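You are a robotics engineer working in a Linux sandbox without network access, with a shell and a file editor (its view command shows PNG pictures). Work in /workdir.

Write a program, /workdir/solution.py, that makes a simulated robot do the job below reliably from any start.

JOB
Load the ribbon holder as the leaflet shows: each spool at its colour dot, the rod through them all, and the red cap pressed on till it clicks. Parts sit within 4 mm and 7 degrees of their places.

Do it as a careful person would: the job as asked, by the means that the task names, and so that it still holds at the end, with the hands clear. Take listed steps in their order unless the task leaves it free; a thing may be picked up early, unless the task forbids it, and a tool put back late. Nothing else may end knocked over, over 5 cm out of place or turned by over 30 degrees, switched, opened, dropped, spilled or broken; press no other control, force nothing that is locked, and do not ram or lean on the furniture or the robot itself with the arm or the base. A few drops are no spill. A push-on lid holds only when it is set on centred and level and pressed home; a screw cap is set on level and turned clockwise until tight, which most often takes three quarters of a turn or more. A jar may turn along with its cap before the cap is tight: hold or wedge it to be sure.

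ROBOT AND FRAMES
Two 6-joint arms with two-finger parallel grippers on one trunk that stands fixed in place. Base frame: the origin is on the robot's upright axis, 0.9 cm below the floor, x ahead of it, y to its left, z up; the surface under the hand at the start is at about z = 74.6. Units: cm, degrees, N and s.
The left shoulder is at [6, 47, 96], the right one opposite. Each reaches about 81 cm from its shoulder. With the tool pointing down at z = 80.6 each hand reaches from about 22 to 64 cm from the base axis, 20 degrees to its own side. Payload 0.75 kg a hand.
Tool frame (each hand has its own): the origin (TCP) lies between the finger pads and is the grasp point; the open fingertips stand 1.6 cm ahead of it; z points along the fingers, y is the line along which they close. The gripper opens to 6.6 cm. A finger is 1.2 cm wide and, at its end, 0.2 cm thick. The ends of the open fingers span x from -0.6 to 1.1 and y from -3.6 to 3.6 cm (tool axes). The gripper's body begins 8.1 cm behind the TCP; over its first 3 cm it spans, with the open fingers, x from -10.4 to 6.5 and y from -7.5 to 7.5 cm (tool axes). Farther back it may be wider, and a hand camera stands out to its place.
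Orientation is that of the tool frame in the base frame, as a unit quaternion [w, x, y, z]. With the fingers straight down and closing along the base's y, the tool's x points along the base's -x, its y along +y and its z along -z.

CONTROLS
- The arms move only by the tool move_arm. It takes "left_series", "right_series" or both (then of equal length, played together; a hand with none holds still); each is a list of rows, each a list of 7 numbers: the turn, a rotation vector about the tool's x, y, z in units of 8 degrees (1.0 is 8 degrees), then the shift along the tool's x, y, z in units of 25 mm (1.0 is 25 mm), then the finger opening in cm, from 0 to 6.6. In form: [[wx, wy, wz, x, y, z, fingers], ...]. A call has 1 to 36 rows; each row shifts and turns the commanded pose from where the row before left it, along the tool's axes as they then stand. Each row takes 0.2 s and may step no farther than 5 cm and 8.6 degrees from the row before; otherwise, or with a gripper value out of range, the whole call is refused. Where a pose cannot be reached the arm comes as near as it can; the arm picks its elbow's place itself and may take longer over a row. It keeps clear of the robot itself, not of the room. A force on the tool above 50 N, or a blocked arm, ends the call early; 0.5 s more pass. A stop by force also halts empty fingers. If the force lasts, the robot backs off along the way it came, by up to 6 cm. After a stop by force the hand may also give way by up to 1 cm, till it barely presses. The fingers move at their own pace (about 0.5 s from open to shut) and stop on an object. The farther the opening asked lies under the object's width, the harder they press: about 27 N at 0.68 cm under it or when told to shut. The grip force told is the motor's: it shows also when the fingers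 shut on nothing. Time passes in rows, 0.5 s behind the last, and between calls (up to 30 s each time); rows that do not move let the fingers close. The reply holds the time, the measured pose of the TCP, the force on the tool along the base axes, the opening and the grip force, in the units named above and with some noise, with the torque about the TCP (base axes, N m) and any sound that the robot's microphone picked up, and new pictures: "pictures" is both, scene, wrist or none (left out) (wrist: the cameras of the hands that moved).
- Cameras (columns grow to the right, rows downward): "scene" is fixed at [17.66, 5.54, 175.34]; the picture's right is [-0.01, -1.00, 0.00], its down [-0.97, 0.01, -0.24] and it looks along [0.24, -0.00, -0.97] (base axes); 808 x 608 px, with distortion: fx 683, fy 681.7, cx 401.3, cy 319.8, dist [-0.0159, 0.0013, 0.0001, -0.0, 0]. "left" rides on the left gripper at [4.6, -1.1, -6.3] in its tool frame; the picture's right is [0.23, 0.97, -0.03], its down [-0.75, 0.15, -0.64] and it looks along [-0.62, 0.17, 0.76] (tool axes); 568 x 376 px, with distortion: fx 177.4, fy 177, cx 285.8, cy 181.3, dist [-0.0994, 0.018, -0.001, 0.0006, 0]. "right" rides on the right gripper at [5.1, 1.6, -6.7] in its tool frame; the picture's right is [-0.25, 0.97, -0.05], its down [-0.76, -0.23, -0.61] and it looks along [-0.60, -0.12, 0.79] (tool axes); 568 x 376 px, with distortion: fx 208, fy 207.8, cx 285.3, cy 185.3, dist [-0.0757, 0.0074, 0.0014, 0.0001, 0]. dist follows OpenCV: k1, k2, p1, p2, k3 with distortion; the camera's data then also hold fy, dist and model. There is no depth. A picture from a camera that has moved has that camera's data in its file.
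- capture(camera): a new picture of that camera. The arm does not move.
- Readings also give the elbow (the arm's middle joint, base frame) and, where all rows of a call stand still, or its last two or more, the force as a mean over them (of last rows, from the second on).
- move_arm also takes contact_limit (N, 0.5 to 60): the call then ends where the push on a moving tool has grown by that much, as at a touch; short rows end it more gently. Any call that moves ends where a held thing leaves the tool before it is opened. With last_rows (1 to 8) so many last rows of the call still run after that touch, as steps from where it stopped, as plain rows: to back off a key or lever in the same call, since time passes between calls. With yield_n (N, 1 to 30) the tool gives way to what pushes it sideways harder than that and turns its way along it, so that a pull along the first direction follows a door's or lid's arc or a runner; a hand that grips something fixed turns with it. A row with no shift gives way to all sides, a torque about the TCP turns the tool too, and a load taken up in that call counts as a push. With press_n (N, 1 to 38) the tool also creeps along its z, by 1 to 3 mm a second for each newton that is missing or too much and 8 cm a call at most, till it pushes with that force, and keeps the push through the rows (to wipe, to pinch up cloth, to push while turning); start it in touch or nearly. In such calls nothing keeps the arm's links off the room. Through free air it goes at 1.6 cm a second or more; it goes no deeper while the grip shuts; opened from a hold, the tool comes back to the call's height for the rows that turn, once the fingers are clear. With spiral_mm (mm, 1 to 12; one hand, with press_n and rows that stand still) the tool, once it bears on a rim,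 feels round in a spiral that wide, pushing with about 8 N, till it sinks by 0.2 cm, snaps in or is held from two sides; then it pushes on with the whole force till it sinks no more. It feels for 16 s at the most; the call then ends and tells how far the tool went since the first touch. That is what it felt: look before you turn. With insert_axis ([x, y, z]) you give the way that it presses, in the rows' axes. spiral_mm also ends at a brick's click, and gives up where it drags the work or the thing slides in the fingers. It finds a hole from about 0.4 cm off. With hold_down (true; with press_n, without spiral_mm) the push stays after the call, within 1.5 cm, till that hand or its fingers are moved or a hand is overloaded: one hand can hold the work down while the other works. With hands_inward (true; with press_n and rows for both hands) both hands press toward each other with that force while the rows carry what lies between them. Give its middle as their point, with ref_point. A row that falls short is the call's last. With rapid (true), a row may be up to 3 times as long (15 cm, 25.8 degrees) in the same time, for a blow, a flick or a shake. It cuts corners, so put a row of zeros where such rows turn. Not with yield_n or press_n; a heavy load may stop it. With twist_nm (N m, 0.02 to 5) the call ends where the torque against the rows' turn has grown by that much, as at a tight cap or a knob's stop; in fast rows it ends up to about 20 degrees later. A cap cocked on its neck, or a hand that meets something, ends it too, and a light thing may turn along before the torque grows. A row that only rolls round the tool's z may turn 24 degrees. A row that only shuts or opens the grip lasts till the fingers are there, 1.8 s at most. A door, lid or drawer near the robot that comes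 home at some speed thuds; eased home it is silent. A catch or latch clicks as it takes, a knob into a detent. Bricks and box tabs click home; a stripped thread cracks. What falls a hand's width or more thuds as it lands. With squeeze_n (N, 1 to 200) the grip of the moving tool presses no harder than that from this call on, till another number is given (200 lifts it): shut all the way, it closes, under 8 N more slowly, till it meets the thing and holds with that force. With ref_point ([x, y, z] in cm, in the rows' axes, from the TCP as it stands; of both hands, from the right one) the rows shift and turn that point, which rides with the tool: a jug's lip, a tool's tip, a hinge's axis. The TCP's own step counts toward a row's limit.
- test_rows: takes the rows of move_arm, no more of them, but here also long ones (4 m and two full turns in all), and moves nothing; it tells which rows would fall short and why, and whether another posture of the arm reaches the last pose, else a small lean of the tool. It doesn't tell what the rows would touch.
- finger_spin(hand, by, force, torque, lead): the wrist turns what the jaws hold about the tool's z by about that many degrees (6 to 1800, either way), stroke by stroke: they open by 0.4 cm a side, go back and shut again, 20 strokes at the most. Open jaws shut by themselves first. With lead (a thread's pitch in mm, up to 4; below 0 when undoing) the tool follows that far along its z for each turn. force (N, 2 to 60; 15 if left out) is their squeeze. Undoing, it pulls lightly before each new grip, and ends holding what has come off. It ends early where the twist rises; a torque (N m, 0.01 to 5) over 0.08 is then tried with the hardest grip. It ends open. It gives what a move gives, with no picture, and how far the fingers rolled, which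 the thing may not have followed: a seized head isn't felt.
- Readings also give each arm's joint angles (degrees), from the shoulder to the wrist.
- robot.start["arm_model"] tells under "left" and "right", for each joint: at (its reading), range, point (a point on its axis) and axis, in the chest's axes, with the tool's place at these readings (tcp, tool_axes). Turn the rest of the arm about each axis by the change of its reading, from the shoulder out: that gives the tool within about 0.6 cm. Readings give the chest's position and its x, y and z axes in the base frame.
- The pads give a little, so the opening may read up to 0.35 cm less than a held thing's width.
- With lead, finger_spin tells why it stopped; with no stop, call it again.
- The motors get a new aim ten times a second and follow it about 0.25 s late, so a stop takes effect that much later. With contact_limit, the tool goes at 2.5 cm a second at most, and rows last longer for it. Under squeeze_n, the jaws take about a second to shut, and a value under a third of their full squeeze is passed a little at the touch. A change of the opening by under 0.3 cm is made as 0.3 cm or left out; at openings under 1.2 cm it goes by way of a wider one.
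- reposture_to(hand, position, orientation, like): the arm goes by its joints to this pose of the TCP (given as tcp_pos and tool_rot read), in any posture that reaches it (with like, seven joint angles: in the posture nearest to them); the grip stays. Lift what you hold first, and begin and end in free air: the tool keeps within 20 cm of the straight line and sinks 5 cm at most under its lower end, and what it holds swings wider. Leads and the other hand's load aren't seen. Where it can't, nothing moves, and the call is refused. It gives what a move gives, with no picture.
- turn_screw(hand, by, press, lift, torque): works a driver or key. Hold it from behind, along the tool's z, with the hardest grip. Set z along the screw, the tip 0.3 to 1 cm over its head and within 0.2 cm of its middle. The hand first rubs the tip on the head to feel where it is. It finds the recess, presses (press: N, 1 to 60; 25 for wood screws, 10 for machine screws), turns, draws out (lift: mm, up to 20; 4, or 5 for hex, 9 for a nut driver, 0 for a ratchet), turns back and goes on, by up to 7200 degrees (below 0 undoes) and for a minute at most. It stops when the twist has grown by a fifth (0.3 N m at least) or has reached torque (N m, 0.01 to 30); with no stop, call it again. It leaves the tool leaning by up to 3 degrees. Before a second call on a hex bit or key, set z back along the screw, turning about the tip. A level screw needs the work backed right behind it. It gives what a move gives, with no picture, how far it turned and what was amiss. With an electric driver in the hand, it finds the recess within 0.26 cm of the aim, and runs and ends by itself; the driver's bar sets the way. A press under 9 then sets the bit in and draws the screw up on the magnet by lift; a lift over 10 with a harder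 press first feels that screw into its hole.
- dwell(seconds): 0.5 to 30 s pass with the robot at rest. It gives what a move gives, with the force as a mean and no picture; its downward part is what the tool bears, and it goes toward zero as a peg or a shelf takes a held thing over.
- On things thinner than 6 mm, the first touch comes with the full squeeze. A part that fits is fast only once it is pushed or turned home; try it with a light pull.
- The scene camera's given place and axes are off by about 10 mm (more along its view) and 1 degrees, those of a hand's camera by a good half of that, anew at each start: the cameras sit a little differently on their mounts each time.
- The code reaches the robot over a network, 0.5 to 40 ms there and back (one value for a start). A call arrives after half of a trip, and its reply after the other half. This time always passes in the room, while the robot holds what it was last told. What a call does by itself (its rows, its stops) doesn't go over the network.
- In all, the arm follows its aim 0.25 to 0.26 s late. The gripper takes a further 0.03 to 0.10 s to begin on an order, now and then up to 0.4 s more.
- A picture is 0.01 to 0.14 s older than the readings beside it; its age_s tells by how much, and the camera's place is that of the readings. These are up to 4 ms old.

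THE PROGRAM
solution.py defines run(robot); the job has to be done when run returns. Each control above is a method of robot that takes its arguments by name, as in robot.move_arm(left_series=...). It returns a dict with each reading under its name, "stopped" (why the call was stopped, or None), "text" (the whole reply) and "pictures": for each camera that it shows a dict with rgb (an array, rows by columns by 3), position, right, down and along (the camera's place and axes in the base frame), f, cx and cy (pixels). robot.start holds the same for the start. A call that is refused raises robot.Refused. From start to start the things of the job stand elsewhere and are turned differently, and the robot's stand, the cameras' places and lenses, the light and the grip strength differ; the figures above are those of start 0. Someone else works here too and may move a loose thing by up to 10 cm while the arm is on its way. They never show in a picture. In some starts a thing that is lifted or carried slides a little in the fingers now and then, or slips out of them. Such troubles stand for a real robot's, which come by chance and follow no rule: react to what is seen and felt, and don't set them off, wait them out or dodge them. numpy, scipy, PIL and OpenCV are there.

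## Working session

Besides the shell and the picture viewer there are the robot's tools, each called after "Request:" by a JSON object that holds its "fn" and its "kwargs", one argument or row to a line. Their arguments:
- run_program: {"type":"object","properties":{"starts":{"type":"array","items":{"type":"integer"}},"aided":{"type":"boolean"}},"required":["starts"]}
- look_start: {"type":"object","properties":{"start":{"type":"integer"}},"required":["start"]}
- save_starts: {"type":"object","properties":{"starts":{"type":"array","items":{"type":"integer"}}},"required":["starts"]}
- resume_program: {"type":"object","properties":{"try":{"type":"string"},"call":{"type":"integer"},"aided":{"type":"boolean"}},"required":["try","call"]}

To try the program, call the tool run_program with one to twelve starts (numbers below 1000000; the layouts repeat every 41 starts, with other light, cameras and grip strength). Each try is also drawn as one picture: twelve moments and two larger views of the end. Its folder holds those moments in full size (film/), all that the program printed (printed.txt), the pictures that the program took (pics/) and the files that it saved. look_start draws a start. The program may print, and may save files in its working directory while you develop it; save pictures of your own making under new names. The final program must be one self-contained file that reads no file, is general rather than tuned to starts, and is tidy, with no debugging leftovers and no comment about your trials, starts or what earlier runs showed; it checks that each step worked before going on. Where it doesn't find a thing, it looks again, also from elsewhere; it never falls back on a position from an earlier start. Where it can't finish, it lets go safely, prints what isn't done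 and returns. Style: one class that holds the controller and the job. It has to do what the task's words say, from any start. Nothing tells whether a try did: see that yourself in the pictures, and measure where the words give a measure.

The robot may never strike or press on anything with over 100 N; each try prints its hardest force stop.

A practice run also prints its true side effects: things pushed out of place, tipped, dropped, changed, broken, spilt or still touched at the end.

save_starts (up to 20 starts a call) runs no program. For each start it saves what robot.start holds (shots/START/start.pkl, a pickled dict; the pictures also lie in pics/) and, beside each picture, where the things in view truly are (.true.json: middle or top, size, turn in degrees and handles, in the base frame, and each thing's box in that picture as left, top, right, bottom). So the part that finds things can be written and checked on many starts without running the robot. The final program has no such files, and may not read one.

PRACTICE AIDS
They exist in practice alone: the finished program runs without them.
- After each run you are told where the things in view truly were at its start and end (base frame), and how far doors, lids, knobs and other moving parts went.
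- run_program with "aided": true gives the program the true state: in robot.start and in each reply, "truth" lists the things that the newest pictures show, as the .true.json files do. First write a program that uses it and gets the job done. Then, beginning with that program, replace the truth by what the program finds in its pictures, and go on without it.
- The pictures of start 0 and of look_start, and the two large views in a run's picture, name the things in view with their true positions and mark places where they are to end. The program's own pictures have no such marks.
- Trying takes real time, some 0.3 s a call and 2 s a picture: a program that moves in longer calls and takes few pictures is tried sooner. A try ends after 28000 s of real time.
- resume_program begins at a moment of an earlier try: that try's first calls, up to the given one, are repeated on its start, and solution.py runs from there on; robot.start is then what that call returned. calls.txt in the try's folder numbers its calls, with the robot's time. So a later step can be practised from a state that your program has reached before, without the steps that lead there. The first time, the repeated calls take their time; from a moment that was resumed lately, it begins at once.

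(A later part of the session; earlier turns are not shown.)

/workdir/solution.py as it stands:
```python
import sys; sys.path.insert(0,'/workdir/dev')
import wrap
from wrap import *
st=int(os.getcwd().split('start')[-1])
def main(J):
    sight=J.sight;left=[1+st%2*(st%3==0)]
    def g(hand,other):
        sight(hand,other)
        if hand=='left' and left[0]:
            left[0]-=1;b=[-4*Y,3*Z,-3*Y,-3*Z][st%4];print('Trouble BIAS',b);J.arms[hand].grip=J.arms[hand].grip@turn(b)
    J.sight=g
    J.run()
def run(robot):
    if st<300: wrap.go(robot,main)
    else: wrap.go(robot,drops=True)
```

```bash
cd /workdir && cat dev/final.sh dev/build.sh; cat tmp/stub.py; cat tmp/stub_bias.py; wc -l dev/p*.py
```

```text
#!/bin/sh
cd /workdir && sh dev/build.sh && grep -v "print('PRESS'" dev/job.py > solution.py && python3 -c "import solution" && rm -rf __pycache__
#!/bin/sh
cd /workdir/dev && cat p[0-9]_*.py > job.py
import sys; sys.path.insert(0,'/workdir/dev')
import wrap
def run(robot):
    wrap.go(robot)
import sys; sys.path.insert(0,'/workdir/dev')
import wrap
from wrap import *
def main(J):
    gauge=J.gauge;rng=np.random.default_rng(int(os.getcwd().split('start')[-1]))
    def g(hand):
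        gauge(hand);b=rng.choice([-.35,-.25,.2,.3]);print('Trouble BIAS',J.order.index(J.arms[hand].load),hand,b)
        J.arms[hand].grip=J.arms[hand].grip@shift(-b*SIDE[hand]*X)
    J.gauge=g
    J.run()
def run(robot):
    wrap.go(robot,main)
  132 dev/p1_geom.py
  123 dev/p2_shapes.py
  194 dev/p3_vision.py
  112 dev/p4_spot.py
  205 dev/p5_ctrl.py
  152 dev/p6_look.py
  136 dev/p7_calib.py
  114 dev/p8_grip.py
  314 dev/p9_job.py
 1482 total
```

```bash
cd /workdir && cat dev/p1_geom.py dev/p2_shapes.py
```

```text
"""Loads the ribbon holder: five spools at their dots, the rod through them, the cap on the rod.

Lengths are in cm and angles in degrees.  A pose is a 4 x 4 matrix in the base frame.  Every part has its
axis along its own x, which runs from the knob's end to the cap's end in the finished holder.
"""
from itertools import compress, permutations, product
from types import SimpleNamespace

import cv2
import numpy as np
from scipy import ndimage
from scipy.optimize import least_squares
from scipy.spatial import ConvexHull
from scipy.spatial.transform import Rotation

# ---------------------------------------------------------------- poses

X, Y, Z = np.eye(3)
inverse = np.linalg.inv


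def length(vectors):
    return np.linalg.norm(vectors, axis=-1)


def unit(vectors):
    return vectors / np.maximum(length(vectors), 1e-9)[..., None]


def shift(vector):
    pose = np.eye(4)
    pose[:3, 3] = vector
    return pose


def turn(vector):
    pose = np.eye(4)
    pose[:3, :3] = cv2.Rodrigues(np.radians(vector))[0]
    return pose


def carry(pose, points):
    return np.asarray(points) @ pose[:3, :3].T + pose[:3, 3]


def stepped(pose, step):
    """The pose after a step [turn, shift] along its own axes."""
    return pose @ shift(step[3:6]) @ turn(step[:3])


def step_between(first, second):
    change = inverse(first) @ second
    return np.r_[Rotation.from_matrix(change[:3, :3]).as_rotvec(degrees=True), change[:3, 3]]


def line(start, goal, pace, twist):
    """Poses from a start (left out) straight to a goal, at most `pace` cm and `twist` degrees apart."""
    step = step_between(start, goal)
    count = int(max(length(step[:3]) / twist, length(step[3:]) / pace)) + 1
    return [stepped(start, step * (k + 1) / count) for k in range(count)]


def bearing(vector):
    return np.degrees(np.arctan2(vector[1], vector[0]))


def angle(first, second):
    return np.degrees(np.arccos(np.clip(unit(first) @ unit(second), -1, 1)))


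def aimed(place, axis, up=Z):
    """The pose at a place with its x along an axis and its z as near to `up` as can be."""
    pose = shift(place)
    across = unit(np.cross(up, axis))
    pose[:3, :3] = np.c_[unit(axis), across, np.cross(unit(axis), across)]
    return pose


def tool(place, heading, lean, roll=0):
    """A hand's pose.  A lean over 0 points the fingers toward the heading, with the camera's side down."""
    return shift(place) @ turn(heading * Z) @ turn(roll * X) @ turn((180 - lean) * Y)


def grid(reach, spacing):
    return np.array(list(product(*[np.arange(-round(r / spacing), round(r / spacing) + 1) * spacing for r in reach])))


# ---------------------------------------------------------------- arms

SIDE = {'left': 1, 'right': -1}
UPPER_ARM, FOREARM, HAND, CRANK = 30.585, 30.0, 19.98, 11.23
JOINT_LOW = np.array([-168, -98, 22, -168, 14, -168])
JOINT_HIGH = np.array([168, 68, 170, 168, 120, 168])
OPEN = 6.6


def shoulder(hand):
    return np.array([6.0, 47.0 * SIDE[hand], 96.0])


def pose_of_joints(hand, joints):
    side = -SIDE[hand]
    elbow = shift(shoulder(hand)) @ turn(side * joints[0] * Z) @ turn((joints[1] + CRANK) * Y) @ shift(UPPER_ARM * Z)
    wrist = elbow @ turn((joints[2] - CRANK - 90) * Y) @ shift(FOREARM * X)
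    wrist = wrist @ turn(side * joints[3] * X) @ turn(joints[4] * Y) @ turn(side * joints[5] * X)
    return wrist @ shift(HAND * X) @ turn(90 * Y)


def joints_of_pose(hand, pose):
    """The joint angles for a pose of the hand.  Beyond the arm's reach the elbow comes out nearly straight."""
    wrist = carry(pose, -HAND * Z) - shoulder(hand)
    span = min(length(wrist), UPPER_ARM + FOREARM - 0.2)
    inner = np.degrees(np.arccos((UPPER_ARM ** 2 + FOREARM ** 2 - span ** 2) / (2 * UPPER_ARM * FOREARM)))
    slope = angle(wrist, Z) - np.degrees(np.arccos((UPPER_ARM ** 2 + span ** 2 - FOREARM ** 2) / (2 * UPPER_ARM * span)))
    rest = turn((inner - slope - 90) * Y) @ turn(-bearing(wrist) * Z) @ pose @ turn(-90 * Y)
    side = -SIDE[hand]
    return np.array([side * bearing(wrist), slope - CRANK, 180 - inner + CRANK,
                     side * bearing([-rest[2, 0], rest[1, 0]]), angle(rest[:3, 0], X),
                     side * bearing([rest[0, 2], rest[0, 1]])])


def still(opening):
    """A row that leaves the hand where it is."""
    return [0.0] * 6 + [float(opening)]


def leeway(hand, pose):
    """By how many degrees the joints stay inside their ranges at this pose."""
    joints = joints_of_pose(hand, pose)
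    return min((joints - JOINT_LOW).min(), (JOINT_HIGH - joints).min())


# ---------------------------------------------------------------- shapes

RED, GREEN, BLUE, YELLOW, BLACK, WHITE, WOOD, BOARD = range(8)
COLOURS = {RED: 'red', GREEN: 'green', BLUE: 'blue', YELLOW: 'yellow', BLACK: 'black'}
HOLDER, ROD, CAP = 'holder', 'rod', 'cap'  # the spools go by their colours
OUTLINE, PAINTED, RIDGE = range(3)

# Sizes of the parts at scale 1; the scales along and across their axes are measured.
BASE = np.array([7.61, 3.637, 1.032])
WALL_IN, WALL_OUT, WALL_SIDE, WALL_TOP = 6.087, 7.055, 2.316, 5.814
PITCH, DIVIDER_SIDE, DIVIDER_TOP = 2.481, 2.2, 2.44
DOT_Y, DOT_RADIUS, HOLE_Z, SEAT_Z = -2.942, 0.483, 3.92, 3.82
SPOOL_RADIUS, SPOOL_HALF, RING_RADIUS, BORE_RADIUS = 2.593, 1.06, 1.59, 0.957
ROD_LENGTH, ROD_RADIUS, KNOB_HALF, KNOB_RADIUS = 17.63, 0.375, 1.0, 1.059
CAP_HALF, CAP_RADIUS, CAP_DEPTH = 1.056, 1.059, 1.4
ROD_HOME = ROD_LENGTH - 2 * KNOB_HALF
THREADED = {ROD: -ROD_HOME, CAP: CAP_DEPTH}  # how far from its seat each of them first touches
FINGERTIP = 1.6
BASE_BEVEL, WALL_BEVEL = 0.13, 0.11


def title(name):
    return COLOURS[name] + ' spool' if name in COLOURS else name


def edge(points, face, other, paint, kind=OUTLINE, radius=0.0):
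    """Samples of an edge between two faces, a row each: point, both normals, rounding, paint and kind."""
    return np.hstack([*np.broadcast_arrays(points, face, other), np.tile([radius, paint, kind], (len(points), 1))])


def spokes(count):
    angles = (np.arange(count) + 0.5) * 2 * np.pi / count
    return np.outer(np.cos(angles), Y) + np.outer(np.sin(angles), Z)


def shape(edges=(), corners=(), paint=WOOD):
    """Edges to look for in a picture, and convex solids (planes, paint) that hide what lies behind them."""
    solids = [(np.unique(ConvexHull(points).equations.round(6), axis=0), paint) for points in corners]
    return SimpleNamespace(edges=np.vstack([np.empty((0, 12)), *edges]), solids=solids)


def joined(*shapes):
    return SimpleNamespace(edges=np.vstack([s.edges for s in shapes]), solids=sum((s.solids for s in shapes), []))


def box(low, high, counts=(0, 0, 0), radius=0.0, margin=0.25):
    middle, half = np.add(low, high) / 2, abs(np.subtract(high, low)) / 2
    edges = []
    for axis, first, second in product(range(3), (-1, 1), (-1, 1)):
        along, face, other = np.roll(np.eye(3), -axis, 0) * [[1], [first], [second]]
        line = np.outer(np.linspace(-1, 1, counts[axis]), along * (half - margin))
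        edges.append(edge(middle + (face + other) * (half - radius) + line, face, other, WOOD, radius=radius))
    return shape(edges, [middle + (half - radius / 3) * list(product((-1, 1), repeat=3))])


def drum(start, end, radius, paint, roundings, around, along):
    axis = np.outer(np.linspace(start + roundings[0], end - roundings[1], along), X)
    edges = [edge(axis, first * Y, second * Z, paint, radius=radius) for first, second in product((-1, 1), repeat=2)]
    corners = []
    for x, face, rounding in zip((start, end), (-X, X), roundings):
        rim = x * X + radius * spokes(around)
        edges.append(edge(rim - rounding * (face + spokes(around)), face, spokes(around), paint, radius=rounding))
        corners.append(x * X + radius * spokes(20) - rounding / 3 * (face + spokes(20)))
    return shape(edges, [np.vstack(corners)], paint)


def scaled(form, scale):
    return SimpleNamespace(edges=form.edges * np.r_[scale, np.ones(6), scale[1], 1, 1],
                           solids=[(planes / np.r_[scale, 1], paint) for planes, paint in form.solids])


def dot_place(slot):
    return np.array([(slot - 2) * PITCH, DOT_Y, BASE[2]])


def holder_shape(order=()):
    parts = [box(BASE * [-1, -1, 0], BASE, (46, 20, 0), BASE_BEVEL, 0.6), box((-WALL_IN, -DIVIDER_SIDE, 0), (WALL_IN, DIVIDER_SIDE, 1.6))]
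    for end in (-1, 1):
        parts.append(box((end * WALL_IN, -WALL_SIDE, 0.8), (end * WALL_OUT, WALL_SIDE, WALL_TOP), (3, 20, 14), WALL_BEVEL))
    for x in np.arange(-1.5, 2) * PITCH:
        parts.append(box((x - 0.1, -DIVIDER_SIDE, 0), (x + 0.1, DIVIDER_SIDE, DIVIDER_TOP - 0.05)))
        parts.append(shape([edge(np.linspace([x, -1.9, DIVIDER_TOP], [x, 1.9, DIVIDER_TOP], 12), Z, X, WOOD, RIDGE)]))
    flat = np.roll(spokes(12), -1, 1)
    parts.append(shape([edge(dot_place(slot) + DOT_RADIUS * flat, Z, flat, colour, PAINTED) for slot, colour in enumerate(order)]))
    return joined(*parts)


def spool_shape(colour):
    """A spool with the white rings on its faces; a ring's nearer half shows even at a grazing angle."""
    rings = []
    for face in (X, -X):
        rings.append(edge(SPOOL_HALF * face + RING_RADIUS * spokes(48), unit(face + 0.25 * spokes(48)), -spokes(48), colour, PAINTED))
        rings.append(edge(SPOOL_HALF * face + RING_RADIUS * spokes(24), face, spokes(24), WHITE, PAINTED))
        rings.append(edge(SPOOL_HALF * face + BORE_RADIUS * spokes(16), face, -spokes(16), WHITE, PAINTED))
    return joined(drum(-SPOOL_HALF, SPOOL_HALF, SPOOL_RADIUS, colour, (0.03, 0.03), 72, 0), shape(rings))


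def finger_shape(opening):
    """Both fingers, in the tool's frame: the edges that the hand's camera sees, and a generous hull."""
    lines = [([-0.05, 0, 1.6], [0.7, 0, 1.6], Z, -Y), ([-0.276, 0.03, 1.2], [-1.2, 0.284, -1.4], -X, -Y),
             ([0.935, 0.358, 1.2], [1.463, 1.463, -1.4], X, Y)]
    hull = [[-0.2, -0.1, 1.7], [1.0, -0.1, 1.7], [1.05, 0.25, 1.7], [-2.9, 0.5, -6.2], [2.0, 0.45, -6.2],
            [2.7, 3.5, -6.2], [-2.9, 3.5, -6.2]]
    edges, corners = [], []
    for mirror in ([1, 1, 1], [1, -1, 1]):
        for start, end, *faces in lines:
            along = unit(np.subtract(end, start))
            faces = [unit(face - along * (face @ along)) * mirror for face in faces]
            edges.append(edge((np.linspace(start, end, 14) + opening / 2 * Y) * mirror, *faces, BLACK))
        corners.append((hull + opening / 2 * Y) * mirror)
    return shape(edges, corners, BLACK)


SHADE = 0.04  # round parts darken toward their outline, so they look this much smaller
ROD_SHAPE = joined(drum(-KNOB_HALF, KNOB_HALF - SHADE, KNOB_RADIUS - 1.5 * SHADE, WOOD, (0.3, 0.3), 36, 12),
                   drum(0, ROD_LENGTH - KNOB_HALF, ROD_RADIUS - SHADE, WOOD, (0.1, 0.3), 10, 48))
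CAP_SHAPE = drum(SHADE - CAP_HALF, CAP_HALF - SHADE, CAP_RADIUS - SHADE, RED, (0.1, 0.4), 36, 14)
# The room that the leaflet and the rests of rod and cap may take, in the board's frame.
LEAFLET = shape([], [[[x, y, z] for x in (-24, 24) for y, z in ((11, -10), (29.5, 27), (38, 27), (38, -10))]], WHITE)
RESTS = joined(box((-25, -12.5, -1), (-8.5, -8.5, 9)), box((6.5, -13.5, -1), (9.7, -8.5, 9)))
RESTING = {ROD: np.array([-17.1, -10.15, 2.1]), CAP: np.array([8.3, -10.6, 1.6])}
```

```bash
cd /workdir && cat dev/p5_ctrl.py dev/p8_grip.py
```

```text
# ---------------------------------------------------------------- grips

def grip(place, heading, lean, width, between):
    """A way to hold a part: the tool's pose on it, with that place at `between` in the tool's frame."""
    return SimpleNamespace(pose=tool(place, heading, lean) @ shift(-np.array(between)), width=width)


def best_rating(*holds):
    """The best rating that one hand and grip has in all of these tables of holds."""
    return max((min(table[key][0] for table in holds) for key in set.intersection(*map(set, holds))), default=-1)


BETWEEN_PADS = np.array([0, 1, 0, 1, 0, 1])  # the turn and the shifts that shut fingers leave free
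SPOOL_GRIPS = {hand: grip(-0.55 * side * X, 90 + 90 * side, -45, 2 * SPOOL_RADIUS, (0.3, 0, 0.6)) for hand, side in SIDE.items()}
KNOB_GRIP = grip(0 * X, 180, -35, 2 * KNOB_RADIUS, (0.4, 0, 1))
CAP_GRIP = grip(0 * X, 0, -35, 2 * CAP_RADIUS, (0.4, 0, 1))
END_GRIPS = [grip(0 * X, heading, 0, 2 * CAP_HALF, (0.35, 0, 0.75)) for heading in (90, -90)]  # between the posts of its rest
DIVIDER_GRIPS = [grip((way * PITCH / 2 * np.sign(lean - 1), 0, 1.6), 90 - 90 * way, lean, 2 * DIVIDER_SIDE, (0.4, 0, 1.35))
                 for way, lean in product((1, -1), (-35, -20, 0, 15))]
WALL_GRIPS = [grip((end * (WALL_IN + WALL_OUT) / 2, 0, 4.8), heading, lean, WALL_OUT - WALL_IN, (0.3, 0, 0.3))
              for end, heading, lean in product((1, -1), (90, -90), (-48, -25, 10, 35))]
# Grips for laying a part elsewhere, and how it lies on the board with its middle at the origin.
MOVING_GRIPS = {
    HOLDER: DIVIDER_GRIPS + WALL_GRIPS,
    ROD: [grip(4.6 * X, heading, lean, 2 * ROD_RADIUS, (0.4, 0, 1)) for heading in (0, 180) for lean in (-30, 0, 25)],
    CAP: END_GRIPS + [grip(0 * X, heading, -45, 2 * CAP_RADIUS, (0.4, 0, 1)) for heading in (0, 180)],
    **dict.fromkeys(COLOURS, [grip(0.4 * way * X, 90 - 90 * way, lean, 2 * SPOOL_RADIUS, (0.3, 0, 0.6))
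                              for way in (1, -1) for lean in (-45, -85, -120)])}
LYING = {HOLDER: np.eye(4), ROD: shift((KNOB_HALF - ROD_LENGTH / 2, 0, KNOB_RADIUS)) @ turn(2.4 * Y), CAP: shift((CAP_RADIUS + 0.1) * Z),
         **{colour: aimed(SPOOL_HALF * Z, Z, X) for colour in COLOURS}}

# ---------------------------------------------------------------- the job

# How far each joint's command leads its reading after a move down and after a move up its range.
JOINT_LAG = np.array([[-0.3, -1.2, -0.25, -0.6, -0.9, -0.5], [0.3, 0.15, 0.7, 0.6, 0.0, 0.5]])
ATTEMPTS = 12
TRUNK = box((-30, -62, 70), (17, 62, 83.5)).solids
WALLS = joined(*(box((-30, 62 * side, 0), (120, 99 * side, 200)) for side in (1, -1))).solids  # they may stand right beside the trunk


class RibbonJob:
    def __init__(self, robot):
        self.robot = robot
        self.reply = robot.start
        self.casts = {camera: board_hue(picture['rgb']) for camera, picture in robot.start['pictures'].items()}
        self.arms = {hand: SimpleNamespace(command=self.reading(hand), aim=self.reading(hand), opening=OPEN, offset=np.zeros(6),
                                           lag=JOINT_LAG.copy(), way=np.full(6, 0.5), mount=None, gaze=None, load=None, grip=None, source=None)
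                     for hand in SIDE}
        self.scale = np.ones(3)
        self.board = None
        self.leaflet = []
        self.order = ()
        self.shapes = {}
        self.poses = {}
        self.fitted = set()
        self.snags = []
        self.clicked = False

    # ------------------------------------------------------------ motion

    def reading(self, hand):
        pose = shift(self.reply[hand + '_tcp_pos'])
        pose[:3, :3] = Rotation.from_quat(np.roll(self.reply[hand + '_tool_rot'], -1)).as_matrix()
        return pose

    def corrected(self, hand, reading):
        return pose_of_joints(hand, joints_of_pose(hand, reading) + self.arms[hand].offset)

    def pose(self, hand):
        return self.corrected(hand, self.reading(hand))

    def width(self, hand):
        return self.reply[hand + '_gripper_width']

    def rows(self, hand, poses, onward):
        """Rows that take a hand through these poses.  Each joint is led by its lag in the way that it moves or, onward, last moved."""
        arm, rows = self.arms[hand], []
        for pose in poses:
            joints = joints_of_pose(hand, pose)
            if not onward:
                arm.way = np.clip(arm.way + (joints - joints_of_pose(hand, arm.aim)) / 0.05, 0, 1)
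            command = pose_of_joints(hand, joints - arm.offset + arm.lag[0] + arm.way * (arm.lag[1] - arm.lag[0]))
            for between in line(arm.command, command, 4.5, 8.4):
                rows.append([*map(float, step_between(arm.command, between) / np.repeat([8, 2.5], 3)), float(arm.opening)])
                arm.command = between
            arm.aim = pose
        return rows

    def play(self, series, **options):
        """Plays rows of one hand or both, listening for the cap's click."""
        self.reply = self.robot.move_arm(**{hand + '_series': rows for hand, rows in series.items()}, **options)
        self.clicked |= any(sound in str(self.reply.get('heard')) for sound in ('snap', 'click'))
        if self.reply['stopped'] or 'out of reach' in self.reply['text']:
            for hand in series:
                arm = self.arms[hand]
                arm.command, arm.aim, arm.lag = self.reading(hand), self.pose(hand), JOINT_LAG.copy()
            raise RuntimeError(self.reply['stopped'] or 'a move fell short')

    def follow(self, paths, onward=False):
        """Moves the hands along their paths, together."""
        series = {hand: self.rows(hand, poses, onward) for hand, poses in paths.items()}
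        count = max(map(len, series.values()))
        for hand, rows in series.items():
            rows += [still(self.arms[hand].opening)] * (count - len(rows))
        for first in range(0, count, 36):
            self.play({hand: rows[first:first + 36] for hand, rows in series.items()})

    def slide(self, hand, goal, pace=1.0, onward=False):
        self.follow({hand: line(self.arms[hand].aim, goal, pace, 5 * pace)}, onward)

    def learn_lag(self, hand, goal, share=1.0, most=2):
        """Adds to the joints' lags by how much they have missed a goal."""
        miss = joints_of_pose(hand, goal) - joints_of_pose(hand, self.pose(hand))
        self.arms[hand].lag = np.clip(self.arms[hand].lag + share * miss, JOINT_LAG - most, JOINT_LAG + most)

    def relax(self, *hands):
        """Ends the push of these hands where they stand."""
        for hand in hands:
            self.arms[hand].lag, self.arms[hand].way = JOINT_LAG.copy(), np.full(6, 0.5)
        self.follow({hand: [self.pose(hand)] for hand in hands}, onward=True)

    def check_free(self, hand, slack):
        if length((self.pose(hand) - self.arms[hand].aim)[:3, 3]) > slack:
            self.relax(hand)
            raise RuntimeError(f'something is in the way of the {hand} hand')

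    def settle(self, hand, goal, back, tolerance=0.08, tries=3):
        """Brings a hand to a goal in free air, by runs from `back` that take up the friction of every joint.

        The tolerance is one figure, or one for each of the holder's axes.
        """
        joints = joints_of_pose(hand, goal)
        run = joints - joints_of_pose(hand, shift(back) @ goal)
        run += np.where(run < 0, -1, 1) * np.maximum([0.1, 0.1, 0.1, 0.3, 0.3, 0.5] - abs(run), 0)
        for count in range(tries):
            self.follow({hand: [pose_of_joints(hand, joints - part * run) for part in (1, 1, 0.6, 0.3, 0.1, 0)]})
            self.check_free(hand, 1.5)
            self.learn_lag(hand, goal, 0.5 if count else 0.8)
            miss = (self.pose(hand) - goal)[:3, 3] @ self.poses[HOLDER][:3, :3]
            if length(miss / tolerance) < 1 and length(step_between(goal, self.pose(hand))[:3]) < 0.8:
                break

    def open_to(self, hand, opening, pace=0.5):
        arm = self.arms[hand]
        openings = np.linspace(arm.opening, opening, int(np.clip(abs(opening - arm.opening) / pace, 1, 30)) + 1)
        arm.opening = opening
        self.play({hand: list(map(still, [*openings[1:], opening]))})

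    def hand_balls(self, hand, opening):
        """Balls (place in the tool's frame, radius) that stand for a hand, its camera and its load."""
        arm, half = self.arms[hand], opening / 2
        half_hand = np.array([[0.1, half + 0.15, 1.4, 0.2], [0.75, half + 0.15, 1.4, 0.2], [0.3, half + 0.4, 0, 0.6],
                              [0.2, half + 0.9, -1.8, 1.1], [0, half + 1.7, -4.5, 2], [2.3, 6.5, -9.2, 1.3], [-2.3, 6.5, -9.2, 1.3],
                              [0, 2.5, -11, 3.6], [-8.9, 1, -11.3, 2.1], [0, 0, -15, 4], [0, 0, -20, 4]])
        balls = [half_hand, half_hand * [1, -1, 1, 1], [*carry(arm.mount, -Z), 1.3]]
        if arm.load is not None:
            edges = self.shapes[arm.load].edges[::12]
            balls.append(np.c_[carry(arm.grip, edges[:, :3]), edges[:, 9]])
        return np.vstack(balls)

    def clearance(self, hand, pose, solids, opening=OPEN):
        balls = self.hand_balls(hand, opening)
        return (distance(solids, carry(pose, balls[:, :3])) - balls[:, 3]).min()

    def room(self, hand, pose, solids, opening=OPEN):
        """A hand's clearance from some solids, and from where the robot, by its readings, holds it back from the trunk."""
        reading = pose_of_joints(hand, joints_of_pose(hand, pose) - self.arms[hand].offset)
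        return min(self.clearance(hand, pose, solids, opening), self.clearance(hand, reading, TRUNK, opening) - 1.2)

    def solids(self, *without):
        """The trunk, the walls, the leaflet and the parts that were seen, but for those named and those in the hands."""
        without += tuple(arm.load for arm in self.arms.values())
        parts = [placed(self.shapes[name], pose) for name, pose in self.poses.items() if name not in without]
        return sum(parts, TRUNK + WALLS + self.leaflet)

    def lifted(self, hand, pose):
        """The pose moved up until the hand clears all parts, and toward the robot until it clears the leaflet."""
        if self.board is None:
            return pose
        balls, level = self.hand_balls(hand, OPEN), self.board[2, 3] + (5.8 if self.arms[hand].load == HOLDER else 8.5)
        pose = shift(max(0, level - (carry(pose, balls[:, :3])[:, 2] - balls[:, 3]).min()) * Z) @ pose
        pose = shift(-1.2 * max(0, 2 - self.clearance(hand, pose, self.leaflet)) * self.board[:3, 1]) @ pose
        while self.room(hand, pose, TRUNK) < 1.5:
            pose = shift(Z) @ pose
        return pose

    def route(self, hand, goal):
        start = self.arms[hand].aim
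        first, last = (joints_of_pose(hand, self.lifted(hand, pose)) for pose in (start, goal))
        count = int(length((last - first) / [3.5, 3.5, 4.5, 9, 7, 9])) + 1
        across = [self.lifted(hand, pose_of_joints(hand, joints)) for joints in np.linspace(first, last, count + 1)]
        return line(start, across[0], 2.5, 8) + across[1:] + line(across[-1], goal, 2, 8)

    def travel(self, hand, goal):
        self.park(*(other for other in SIDE if other != hand))
        self.follow({hand: self.route(hand, goal)})
        self.learn_lag(hand, goal)

    def park(self, *hands):
        """Takes those of these hands that are empty out of the way."""
        goals = {hand: tool((32, 42 * SIDE[hand], 103), 45 * SIDE[hand], 0) for hand in hands if self.arms[hand].load is None}
        paths = {hand: self.route(hand, goal) for hand, goal in goals.items() if length(step_between(goal, self.arms[hand].aim)) > 1}
        if paths:
            self.follow(paths)

    # ------------------------------------------------------------ picking up and putting down

    def holds(self, name, pose, hands, grips):
        """For each hand and grip that can hold a part at a pose: a rating, and the tool's pose at the best turn round the part."""
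        if name != HOLDER:
            pose = aimed(pose[:3, 3], pose[:3, 0], Z if abs(pose[2, 0]) < 0.95 else X)
        solids, found = self.solids(name), {}
        for hand, (index, way), spin in product(hands, enumerate(grips), range(0, 1 if name == HOLDER else 360, 10)):
            hold = pose @ turn(spin * X) @ way.pose
            if angle(hold[:3, 2], -Z) > 50 or abs(hold[2, 1]) > 0.52:
                continue
            path = [hold @ shift(-back * Z) for back in (0, 3, 6)]
            ease = min(leeway(hand, step) for step in [*path, shift(8 * Z) @ hold])
            if ease > 1:
                room = min(self.room(hand, step, solids, min(way.width + 1.6, OPEN)) for step in path)
                rating = min(ease / 8, room + 0.3, 1) + min(ease, 30) / 60 + min(room, 2) / 4 - 4 * abs(hold[2, 1]) - 1 - hold[2, 2]
                rating -= sum(length(step_between(snag, hold) / np.repeat([35, 2.5], 3)) < 1 for snag in self.snags) / 2
                if room > -0.3 and rating > found.get((hand, index), [-np.inf])[0]:
                    found[hand, index] = rating, hold
        return found

    def pick(self, hand, name, way, hold):
        """Takes a part by a grip, at about the given pose of the tool, looking twice on the way."""
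        arm, width = self.arms[hand], way.width * self.scale[1]
        self.poses[name], narrow = hold @ inverse(way.pose), min(width + 1.6, OPEN)
        arm.opening = OPEN if self.room(hand, hold @ shift(-3 * Z), self.solids(name)) > 0.4 else narrow
        self.travel(hand, hold @ shift(-6 * Z))
        hold = self.confirm(hand, name, 1.5) @ way.pose
        self.slide(hand, hold @ shift(-4.5 * Z))
        self.settle(hand, hold @ shift(-3 * Z), -1.5 * hold[:3, 2], 0.15)
        hold = self.confirm(hand, name, 0.4) @ way.pose
        arm.opening = narrow
        self.snags.append(hold)  # a hold that fails stays on this list, and others are preferred to it
        for back in (1.5, 0):
            self.slide(hand, hold @ shift(-back * Z), 0.5)
            self.check_free(hand, 0.9)
        self.open_to(hand, max(width - 1.2, 0), 0.4)
        if not width - 0.5 < self.width(hand) < width + 0.3:
            raise RuntimeError(f'the fingers did not get the {title(name)}')
        self.snags.pop()
        miss = step_between(self.pose(hand), hold) * BETWEEN_PADS
        arm.load, arm.grip, arm.source = name, stepped(np.eye(4), miss) @ inverse(way.pose), hold

    def release(self, hand):
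        """Opens the fingers and draws them back."""
        arm = self.arms[hand]
        if arm.load is not None:
            self.poses[arm.load] = self.pose(hand) @ arm.grip
        arm.load = arm.source = None
        self.open_to(hand, min(self.width(hand) + 1.6, OPEN), 0.31)
        self.slide(hand, shift(3 * Z) @ arm.aim @ shift(-2 * Z))

    def put_down(self, hand, hold):
        self.slide(hand, shift(3 * Z) @ self.arms[hand].aim)
        self.travel(hand, shift(2 * Z) @ hold)
        self.slide(hand, shift(-0.25 * Z) @ hold, 0.4)
        self.relax(hand)
        self.release(hand)

    def in_way(self, name, pose):
        """The other parts that lie too near for a part to be laid at a pose."""
        points = carry(pose, self.shapes[name].edges[::3, :3])
        return [other for other in self.poses if other != name and length(self.middle(other) - self.middle(name, pose)) < 20
                and distance(placed(self.shapes[other], self.poses[other]), points).min() < 1.6]

    def places(self, name, headings):
        """Poses in which a part can lie on the board, clear of the rests of rod and cap; the nearest first."""
        poses, (off_rests, off_edges) = [], {HOLDER: (0.9, 1), ROD: (4.5, 5.5), CAP: (4.5, 5.5)}.get(name, (2.5, 1))
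        for place, heading in product(grid((24, 12, 0), 1.25), headings):
            pose = shift(carry(self.board, place)) @ turn(heading * Z) @ LYING[name]
            points = carry(inverse(self.board) @ pose, self.shapes[name].edges[::5, :3])
            if abs(points[:, 1]).max() < 16 - off_edges and distance(RESTS.solids, points).min() > off_rests:
                poses.append(pose)
        return sorted(poses, key=lambda pose: length(self.middle(name, pose) - self.middle(name)))

    def relocate(self, name, goals, worth, grips=None):
        """Moves a part to the first of some poses that is free, well in reach and of good worth, or else to the best."""
        grips, best, move = grips or MOVING_GRIPS[name], -1, None
        here = self.holds(name, self.poses[name], SIDE, grips)
        allowance = max(0, 1.11 - best_rating(here))
        for goal in goals:
            if best >= 1.1 or not here:
                break
            value = -1 if self.in_way(name, goal) else worth(goal)
            there = self.holds(name, goal, SIDE, grips) if value > best else {}
            for key in sorted(here.keys() & there.keys()):
                rating = min(value, here[key][0] + allowance, there[key][0])
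                if rating > best:
                    best, move = rating, (*key, here[key][1], there[key][1])
        if move is None:
            raise RuntimeError(f'the {title(name)} is out of reach')
        hand, index, start, end = move
        self.pick(hand, name, grips[index], start)
        self.put_down(hand, end)

    def lay_ready(self, name, hands, grips, moving_grips=None):
        """Lays a part where one of the hands can take it by one of the grips; the cap may roll a little from there."""
        def worth(pose):
            return min(best_rating(self.holds(name, shift(roll * X) @ pose, hands, grips)) for roll in ((-2, 2) if name == CAP else [0]))

        self.relocate(name, self.places(name, [-90]), worth, moving_grips)
        self.find(name)

    def fetch(self, name, hands, grips):
        """Takes a part that has been found by one of the grips, in one of the hands.  Gives the hand."""
        if best_rating(self.holds(name, self.poses[name], hands, grips)) < 0:
            self.lay_ready(name, hands, grips)
        holds = self.holds(name, self.poses[name], hands, grips)
        if not holds:
            raise RuntimeError(f'the {title(name)} cannot be gripped')
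        hand, index = max(holds, key=lambda key: holds[key][0])
        self.pick(hand, name, grips[index], holds[hand, index][1])
        return hand
```

```bash
cd /workdir && cat dev/wrap.py; cat tmp/peck.py; cat tmp/ctx.sh; ls; ls tries 2>/dev/null | tail -30
```

```text
"""Development wrapper: logs calls, truth and fits."""
from dbg import *
import time,traceback,inspect
def tpose(t,sc):
    c=np.array(t['centre'],float);n=t['name']
    if 'holder' in n: return c-[0,0,2.983*sc[1]]
    return c
def tname(n): return {'holder':'ribbon holder','rod':'ribbon rod','cap':'rod end cap'}.get(n) or COLOURS[n]+' ribbon spool'
class Spy:
    def __init__(s,r): s.r=r;s.start=r.start;s.Refused=r.Refused;s.n=0;s.log=[('start',{},r.start)];s.truth={t['name']:t for t in r.start.get('truth',[])}
    def note(s,d):
        for t in d.get('truth') or []:
            o=s.truth.get(t['name']);s.truth[t['name']]=t
            if o and (length(np.subtract(o['centre'],t['centre']))>.35 or abs(o['tilt']-t['tilt'])>3): print(f'      ~[{s.n}]',t['name'],o['centre'],'->',t['centre'],'yaw',t['yaw'],'tilt',t['tilt'])
    def __getattr__(s,name):
        def f(**k):
            d=getattr(s.r,name)(**k);s.n+=1;s.log.append((name,k,d));s.note(d)
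            ex={x:d[x] for x in d if x not in s.start and 'mean' not in x and 'allow' not in x and x not in('taken','stops so far')}
            if ex or d['stopped']: print(f'  [{s.n}] !!',d['stopped'],ex)
            return d
        return f
class Dropper:
    """Test rig: lets chosen loads fall in mid-carry and reports it like a slip."""
    def __init__(s,r,seed):
        s.r=r;s.start=r.start;s.Refused=r.Refused;s.cmd={h:readpose(r.start,h) for h in SIDE};s.rng=g=np.random.default_rng(seed);s.J=None;s.armed=None
        c=g.permutation(5);s.todo={int(c[0]):1,int(c[1]):int(g.integers(1,3)),ROD:1,CAP:int(g.integers(1,3))}
    def capture(s,**k): return s.r.capture(**k)
    def send(s,**k):
        d=s.r.move_arm(**k)
        for h in SIDE:
            for row in k.get(h+'_series',[]): s.cmd[h]=stepped(s.cmd[h],np.array(row[:6])*np.repeat([8,2.5],3))
            if d['stopped'] and h+'_series' in k: s.cmd[h]=readpose(d,h)
        return d
    def move_arm(s,**k):
        h=s.armed
        if h is None or h+'_series' not in k: return s.send(**k)
        s.armed=None;rows=k[h+'_series'];rows=rows[:int(s.rng.integers(2,max(3,len(rows))))];w=rows[-1][6]
        print('DROP',h,s.J.arms[h].load,len(rows),'of',len(k[h+'_series']))
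        s.send(**{h+'_series':rows+[still(min(w+2.6,6.6))]});d=s.send(**{h+'_series':[still(w)]*2})
        s.send(**{h+'_series':[[*map(float,step_between(s.cmd[h],readpose(d,h))/np.repeat([8,2.5],3)),w]]})
        return {**d,'stopped':'test drop'}
def brief(x):
    if isinstance(x,np.ndarray): return str(x[:3,3]) if x.shape==(4,4) else str(x) if x.size<8 else '..'
    if isinstance(x,list) and all(isinstance(y,(int,str)) for y in x): return str(x)
    if isinstance(x,(SimpleNamespace,list,dict)) or callable(x): return '.'
    if isinstance(x,tuple): return '('+','.join(map(brief,x))+')'
    if isinstance(x,float): return f'{x:.2f}'
    return str(x)
QUIET={'reading','corrected','pose','width','rows','follow','learn_lag','hand_balls','clearance','room','solids','lifted','route','viewpoint','middle','on_holder','work_rating','seat','spool_grip','set_scale','spot','see','park','look','holds','in_way','places','screens','dots_shown','rod_at','rod_depth','seat_rolls','overview','confirm','rough_holder','at_seat','ahead','attempt','step','let_go','picture','whereabouts','threaded','on_axis','check_free','in_place','at_home','play','stays'}
SAVE={'insert_rod','fit_cap','press_cap','set_holder','seat_spool'}
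def go(robot,main=None,quiet=(),state=None,drops=False):
    if drops: robot=Dropper(robot,int(os.getcwd().split('start')[-1]))
    out=sys.stdout;sys.stdout=open('log.txt','w',buffering=1)
    spy=Spy(robot);spy.start.setdefault('pictures',{});J=RibbonJob(spy);os.makedirs('dbg',exist_ok=True);cnt=[0];fit0=job.fit;t0=time.time();depth=[0]
    keys=[k for k in J.__dict__ if k not in('robot','reply')]
    if state: J.__dict__.update(pickle.load(open(state,'rb')));J.set_scale(J.scale)
    def fit(views,form,guess,spread,solids=(),*a,**k):
        r=fit0(views,form,guess,spread,solids,*a,**k);cnt[0]+=1
        name=next((n for n,f in J.shapes.items() if f is form),'x');txt=f'{cnt[0]} c{spy.n} {title(name)} {r.count} {r.share:.2f}'
        t=spy.truth.get(tname(name)) if name!='x' else None;e=''
        if t: e=f"err {J.middle(name,r.pose)-tpose(t,J.scale)} true yaw {t['yaw']} tilt {t['tilt']}"
        ax=r.pose[:3,0]
        print('  '*depth[0]+'fit',txt,'at',r.pose[:3,3],f'ax {bearing(ax):.1f}/{90-angle(ax,Z):.1f}','d',step_between(guess,r.pose),e)
        cv2.imwrite(f'dbg/{cnt[0]:03d}.jpg',np.hstack([draw(v,[(form,r.pose)],solids,size=(568//len(views),376),text=txt) for v in views]))
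        return r
    job.fit=fit
    def wrap(n,f):
        def g(*a,**k):
            if n in SAVE: pickle.dump({k:J.__dict__[k] for k in keys},open(f'state_{spy.n}.pkl','wb'))
            leaf=n in('slide','settle','travel','open_to')
            head='  '*depth[0]+f'[{spy.n}] {n}('+','.join(map(brief,a))+')'
            if not leaf and n!='measure': print(head)
            depth[0]+=1
            try: r=f(*a,**k)
            except RuntimeError as e:
                if not hasattr(e,'told'): e.told=1;print('RAISED',e,'in',n)
                raise
            finally: depth[0]-=1
            if n=='open_to': print(head,'->',J.width(a[0]))
            elif leaf: p=J.pose(a[0]);print(head,f'..{spy.n} miss',p[:3,3]-a[1][:3,3],step_between(a[1],p)[:3],'F',J.reply[a[0]+'_wrist_force'])
            elif n=='adjust': print('  '*depth[0]+'  ',r,J.arms['left'].offset,J.arms['right'].offset,J.poses['holder'][:3,3])
            elif r is not None and n not in('measure','look_at','rough_holder'): print('  '*depth[0]+f'{n} ->',brief(r))
            if n=='survey':
                b=spy.truth.get('blue project board');print('scale',np.round(J.scale,4).tolist(),'order',[COLOURS[c] for c in J.order],'board',J.board[:3,3],bearing(J.board[:3,0]),b and (b['size'][0]/70/1.0175,b['size'][1]/32/.992,b['centre'],b['yaw'],b['foot_top_z']))
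            return r
        return g
    for n,f in inspect.getmembers(J,inspect.ismethod):
        if n not in QUIET and n not in quiet and not n.startswith('_'): setattr(J,n,wrap(n,f))
    if drops:
        robot.J=J;travel=J.travel
        def tr(h,g):
            n=J.arms[h].load
            if n in robot.todo:
                robot.todo[n]-=1
                if robot.todo[n]==0: robot.armed=h
            return travel(h,g)
        J.travel=tr
    try: (main or (lambda J:J.run()))(J)
    except Exception: traceback.print_exc(file=sys.stdout)
    print('calls',spy.n,'real',round(time.time()-t0),'cpu',round(time.process_time()),'sim',J.reply['time_s'])
    sys.stdout=out
    for l in open('log.txt'):
        if l.startswith(('Trouble','Not fitted','The holder','calls','Traceback')) or 'Error' in l: print(l.rstrip()[:130])
    if type(robot).__name__!='Replay': pickle.dump(spy.log,open('log.pkl','wb'))
import re,glob,sys
for r in sorted(sum((glob.glob(f'runs/{a}*') for a in sys.argv[1:]),[])):
    try: t=open(r+'/log.txt').read()
    except Exception: continue
    out=[]
    for m in re.finditer(r'(?:BIAS (\d) \w+ ([-\d.]+)\s+)?\[\d+\] try_slot\((\w)(.*?)(try_slot -> \w+|RAISED)',t,re.S):
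        n=[len(re.findall('settle',b)) for b in m[4].split('lower_spool(')[1:]]
        tl=re.findall(r'spool .*tilt (\d+)',m[4])
        out.append(f"{m[1] or ''}{m[3]}{m[2] or ''}:{'/'.join(map(str,n))}{'' if 'True' in m[5] else ' FAIL'} t{tl[-1] if tl else ''}")
    print(r[5:].replace('start',''),'  '.join(out))
#!/bin/sh
# ctx.sh run pattern before after [nth]
f=runs/$(echo $1 | sed 's/_/_start/')/log.txt; n=$(grep -n "$2" $f | sed -n "${5:-1}p" | cut -d: -f1); sed -n "$((n-$3)),$((n+$4))p" $f | sed 's/^ *//; s/  */ /g; s/ribbon //; s/\[ /[/g' | cut -c1-200
dev
pics
runs
shots
solution.py
start0
tmp
```

```bash
cd /workdir && sh tmp/ctx.sh 026_260 RAISED 75 6
```

```text
~[138] blue spool [45.4, -2.7, 83.2] -> [45.4, -2.3, 82.6] yaw -174.0 tilt 81
[137] slide(right,[45.19 -3.86 81.9 ],0.30) ..138 miss [-0.04 0.34 1.03] [-0.03 1.08 0.45] F [-5.7, -3.1, 9.4]
~[139] blue spool [45.4, -2.3, 82.6] -> [45.3, -2.8, 82.8] yaw -171.0 tilt 79
[138] slide(right,[45.2 -3.85 83.5 ],0.40) ..139 miss [-0.18 -0.08 -0.29] [0.71 -0.62 -0.07] F [0.9, 1.2, -5.6]
fit 90 c140 holder 102 0.81 at [45.16 -2.62 77.88] ax -91.3/0.4 d [0.13 -0.03 -0.04 0.13 -0.05 0.04] err [-0.24 0.08 0.44] true yaw -91.0 tilt 0
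[140] settle(right,[45.12 -4.2 83.54],[0. 0.01 1. ],.) ..141 miss [0.03 0.02 -0.06] [-0.13 -0.24 0.16] F [-0.9, 0.9, 2.4]
~[142] blue spool [45.4, -3.0, 83.1] -> [45.4, -2.8, 82.6] yaw -169.0 tilt 76
[141] slide(right,[45.12 -4.21 81.94],0.30) ..142 miss [0.1 0.24 0.96] [0.14 1.17 0.29] F [-4.5, -2.3, 10.0]
~[143] blue spool [45.4, -2.8, 82.6] -> [45.1, -3.0, 83.0] yaw -168.0 tilt 74
[142] slide(right,[45.12 -4.2 83.54],0.40) ..143 miss [-0.21 -0.04 -0.18] [1.09 -0.22 -0.33] F [0.3, 0.9, -5.4]
fit 91 c144 holder 104 0.83 at [45.07 -2.79 77.85] ax -91.4/0.3 d [-0.02 0.16 -0.06 0.17 -0.09 -0.03] err [-0.23 0.01 0.42] true yaw -91.0 tilt 0
~[145] blue spool [45.1, -3.1, 83.0] -> [45.3, -2.7, 83.4] yaw -169.0 tilt 75
[144] settle(right,[45.04 -3.87 83.5 ],[0. 0. 1.],.) ..145 miss [0.01 -0.04 0.2 ] [0.05 0.13 0.15] F [1.9, 1.6, 4.0]
~[146] blue spool [45.3, -2.7, 83.4] -> [45.3, -2.5, 82.4] yaw -166.0 tilt 71
[145] slide(right,[45.04 -3.88 81.9 ],0.30) ..146 miss [0.06 0.22 0.79] [-0.14 0.8 0.21] F [-5.3, -3.8, 9.1]
~[147] blue spool [45.3, -2.5, 82.4] -> [45.0, -2.8, 82.8] yaw -164.0 tilt 70
[146] slide(right,[45.04 -3.87 83.5 ],0.40) ..147 miss [-0.32 -0.12 -0.41] [1.1 -0.63 -0.03] F [-1.3, -0.4, -6.2]
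fit 92 c148 holder 88 0.78 at [44.96 -2.94 77.87] ax -91.5/0.4 d [0.04 -0.11 -0.16 0.15 -0.1 0.02] err [-0.24 0.06 0.44] true yaw -91.0 tilt 0
~[149] blue spool [45.0, -2.8, 82.7] -> [45.2, -3.5, 83.0] yaw -165.0 tilt 70
[148] settle(right,[44.91 -4.7 83.53],[0. 0.01 1. ],.) ..149 miss [-0.01 -0. -0.18] [0.04 -0.08 -0.13] F [-0.9, 0.3, 3.3]
~[150] blue spool [45.2, -3.5, 83.0] -> [45.3, -3.3, 82.6] yaw -165.0 tilt 69
[149] slide(right,[44.91 -4.71 81.93],0.30) ..150 miss [0.13 0.23 0.99] [-0.06 1.11 0.11] F [-3.5, -1.7, 9.8]
~[151] blue spool [45.3, -3.3, 82.6] -> [45.0, -3.5, 83.1] yaw -163.0 tilt 68
[150] slide(right,[44.91 -4.7 83.53],0.40) ..151 miss [-0.15 0.02 -0.17] [0.74 -0.33 -0.3 ] F [0.3, 1.7, -6.0]
lower_spool -> False
[151] relax(right)
try_slot -> False
~[153] blue spool [45.1, -3.5, 83.1] -> [36.2, -2.5, 88.8] yaw -164.0 tilt 68
[152] travel(right,[35.94 -3.9 88.84]) ..153 miss [-0.03 0.3 0.19] [-0.68 -0.02 -0.35] F [6.6, 7.0, -3.2]
[153] gauge(right)
fit 93 c154 x 23 0.38 at [35.89 -2.76 88.43] ax -92.0/-1.1 d [-0. 1.67 -0.17 0.01 -0.06 0.1 ] 
fit 94 c154 x 62 0.55 at [35.89 -1.81 88.53] ax -95.4/12.8 d [0. -7.33 -3.38 0.21 -0.08 0.07] 
fit 95 c154 x 22 0.39 at [35.99 -2.66 88.53] ax -91.2/-5.3 d [-0. 0.8 0.53 -0.01 0.04 0.04] 
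fit 96 c154 x 31 0.28 at [35.9 -2.46 88.49] ax -92.2/11.7 d [0. -1.2 -0.31 -0. -0.06 -0.04] 
fit 97 c154 x 19 0.50 at [35.99 -2.32 88.26] ax -91.7/-10.4 d [0. 0.97 -0.01 -0.05 0.02 -0.03] 
fit 98 c154 x 127 0.99 at [35.97 -2.33 89.06] ax -92.9/22.9 d [0. -6.41 -0.8 -0.03 0.02 0.02] 
fit 99 c154 x 19 0.50 at [36.01 -2.25 88.3 ] ax -90.7/-12.9 d [-0. -2.56 0.94 0.07 0.05 0.09] 
[154] try_slot(right)
~[155] blue spool [36.2, -2.5, 88.8] -> [45.4, -3.1, 88.2] yaw 178.0 tilt 91
[154] travel(right,[44.94 -4.16 87.79]) ..155 miss [0.29 -0.09 0.24] [-0.35 0.97 0.42] F [0.6, 0.3, 3.3]
[155] lower_spool(right,(0.12,5.80),(0.12,3.70))
fit 100 c156 holder 112 0.90 at [44.98 -3.13 78.02] ax -91.5/0.8 d [-0.3 -0.39 0.04 0.19 0.02 0.14] err [-0.12 -0.03 0.58] true yaw -91.0 tilt 0
~[157] blue spool [45.4, -3.1, 88.1] -> [45.2, -3.2, 87.4] yaw 179.0 tilt 90
~[158] blue spool [45.2, -3.2, 87.4] -> [44.9, -2.9, 87.3] yaw 180.0 tilt 90
~[159] blue spool [44.9, -2.9, 87.3] -> [45.1, -3.2, 87.5] yaw 180.0 tilt 90
[156] settle(right,[45. -4.29 87.24],[0.01 0.01 1. ],.) ..159 miss [-0.01 -0.02 0.12] [0.14 -0.09 -0.28] F [0.9, 1.6, 2.8]
~[160] blue spool [45.1, -3.2, 87.5] -> [45.0, -3.3, 85.2] yaw 179.0 tilt 90
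[159] slide(right,[44.99 -4.32 85.14],0.30) ..160 miss [-0.06 -0.11 -0.09] [-0.06 0.04 -0.18] F [0.8, 0.6, 2.8]
lower_spool -> True
[160] lower_spool(right,(0.12,1.70),(0.12,0.10))
fit 101 c161 holder 67 0.88 at [45.02 -3.12 77.99] ax -91.4/0.6 d [0.13 0.16 0.11 -0.01 0.03 -0.03] err [-0.08 -0.02 0.56] true yaw -91.0 tilt 0
~[162] blue spool [45.0, -3.3, 85.2] -> [45.3, -3.2, 83.7] yaw 178.0 tilt 90
~[163] blue spool [45.3, -3.2, 83.7] -> [44.9, -3.1, 83.7] yaw 180.0 tilt 90
[161] settle(right,[45. -4.35 83.11],[0. 0.01 1. ],.) ..164 miss [-0.02 0.14 0.38] [-0.04 0.07 -0. ] F [-14.7, -10.2, 18.9]
~[165] holder [45.1, -3.1, 80.5] -> [45.5, -2.9, 80.5] yaw -90.0 tilt 0
~[165] red spool [45.2, 1.8, 81.5] -> [45.5, 2.1, 81.5] yaw 180.0 tilt 90
~[165] black spool [56.4, 21.3, 78.5] -> [56.6, 21.7, 78.5] yaw 0.0 tilt 0
~[165] blue spool [45.0, -3.0, 83.6] -> [45.7, -2.9, 84.0] yaw 178.0 tilt 91
~[165] green spool [50.5, -28.8, 78.5] -> [51.1, -28.5, 78.5] yaw -90.0 tilt 0
~[165] yellow spool [45.0, -8.0, 81.5] -> [45.5, -7.8, 81.5] yaw 0.0 tilt 90
~[165] rod end cap [39.2, -15.5, 79.1] -> [39.8, -15.3, 79.1] yaw 4.0 tilt 90
~[165] blue project board [49.8, -6.6, 78.2] -> [50.2, -6.3, 78.2] yaw -86.0 tilt 0
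[164] slide(right,[44.99 -4.37 81.51],0.30) ..165 miss [0.7 0.27 2.31] [-0.89 1.49 -0.48] F [-19.3, -13.5, 36.4]
~[166] blue spool [45.7, -2.9, 84.0] -> [45.2, -2.8, 83.6] yaw -180.0 tilt 90
[165] slide(right,[45. -4.35 83.11],0.40) ..166 miss [0.13 0.32 0.35] [-0.33 -0.07 -1.81] F [7.5, 7.0, 3.2]
fit 102 c167 holder 61 0.75 at [45.47 -2.89 77.99] ax -90.9/0.5 d [0.12 0.11 0.48 -0.24 0.44 -0. ] err [-0.03 0.01 0.55] true yaw -90.0 tilt 0
~[168] blue spool [45.2, -2.8, 83.6] -> [45.7, -3.2, 83.7] yaw 179.0 tilt 90
[167] settle(right,[45.44 -4.35 83.1 ],[0. 0.01 1. ],.) ..170 miss [0.14 0.02 0.42] [-0.1 0.1 -0.49] F [-12.3, -10.4, 23.8]
~[171] holder [45.5, -2.9, 80.5] -> [45.8, -2.7, 80.5] yaw -90.0 tilt 0
~[171] red spool [45.5, 2.1, 81.5] -> [45.8, 2.3, 81.5] yaw -180.0 tilt 90
~[171] blue spool [45.6, -3.2, 83.6] -> [46.3, -3.1, 84.1] yaw 178.0 tilt 92
~[171] green spool [51.1, -28.5, 78.5] -> [51.5, -28.3, 78.5] yaw -89.0 tilt 0
~[171] yellow spool [45.5, -7.8, 81.5] -> [45.8, -7.6, 81.5] yaw 0.0 tilt 90
~[171] rod end cap [39.8, -15.3, 79.1] -> [40.1, -15.1, 79.1] yaw 4.0 tilt 90
[171] !! stopped in row 6 (right hand): the force on the tool passed its limit at 50 N (the readings are from after the stop); the commanded pose is now the measured one {'stopped in row 6 (right hand
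RAISED stopped in row 6 (right hand): the force on the tool passed its limit at 50 N (the readings are from after the stop); the commanded pose is now the measured one in slide
Trouble: stopped in row 6 (right hand): the force on the tool passed its limit at 50 N (the readings are from after the stop); the commanded pose is now the measured one.
[171] work()
[171] put_down(right,[59.36 -40.28 80.25])
~[172] blue spool [46.3, -3.1, 84.1] -> [46.3, -3.4, 86.7] yaw 178.0 tilt 91
[171] slide(right,[46.21 -4.3 86.94]) ..172 miss [0.01 -0.23 -0.36] [-0.33 -0.9 -0.73] F [8.8, 5.5, -6.6]
~[173] blue spool [46.3, -3.4, 86.7] -> [59.5, -40.5, 80.6] yaw -2.0 tilt 23
```

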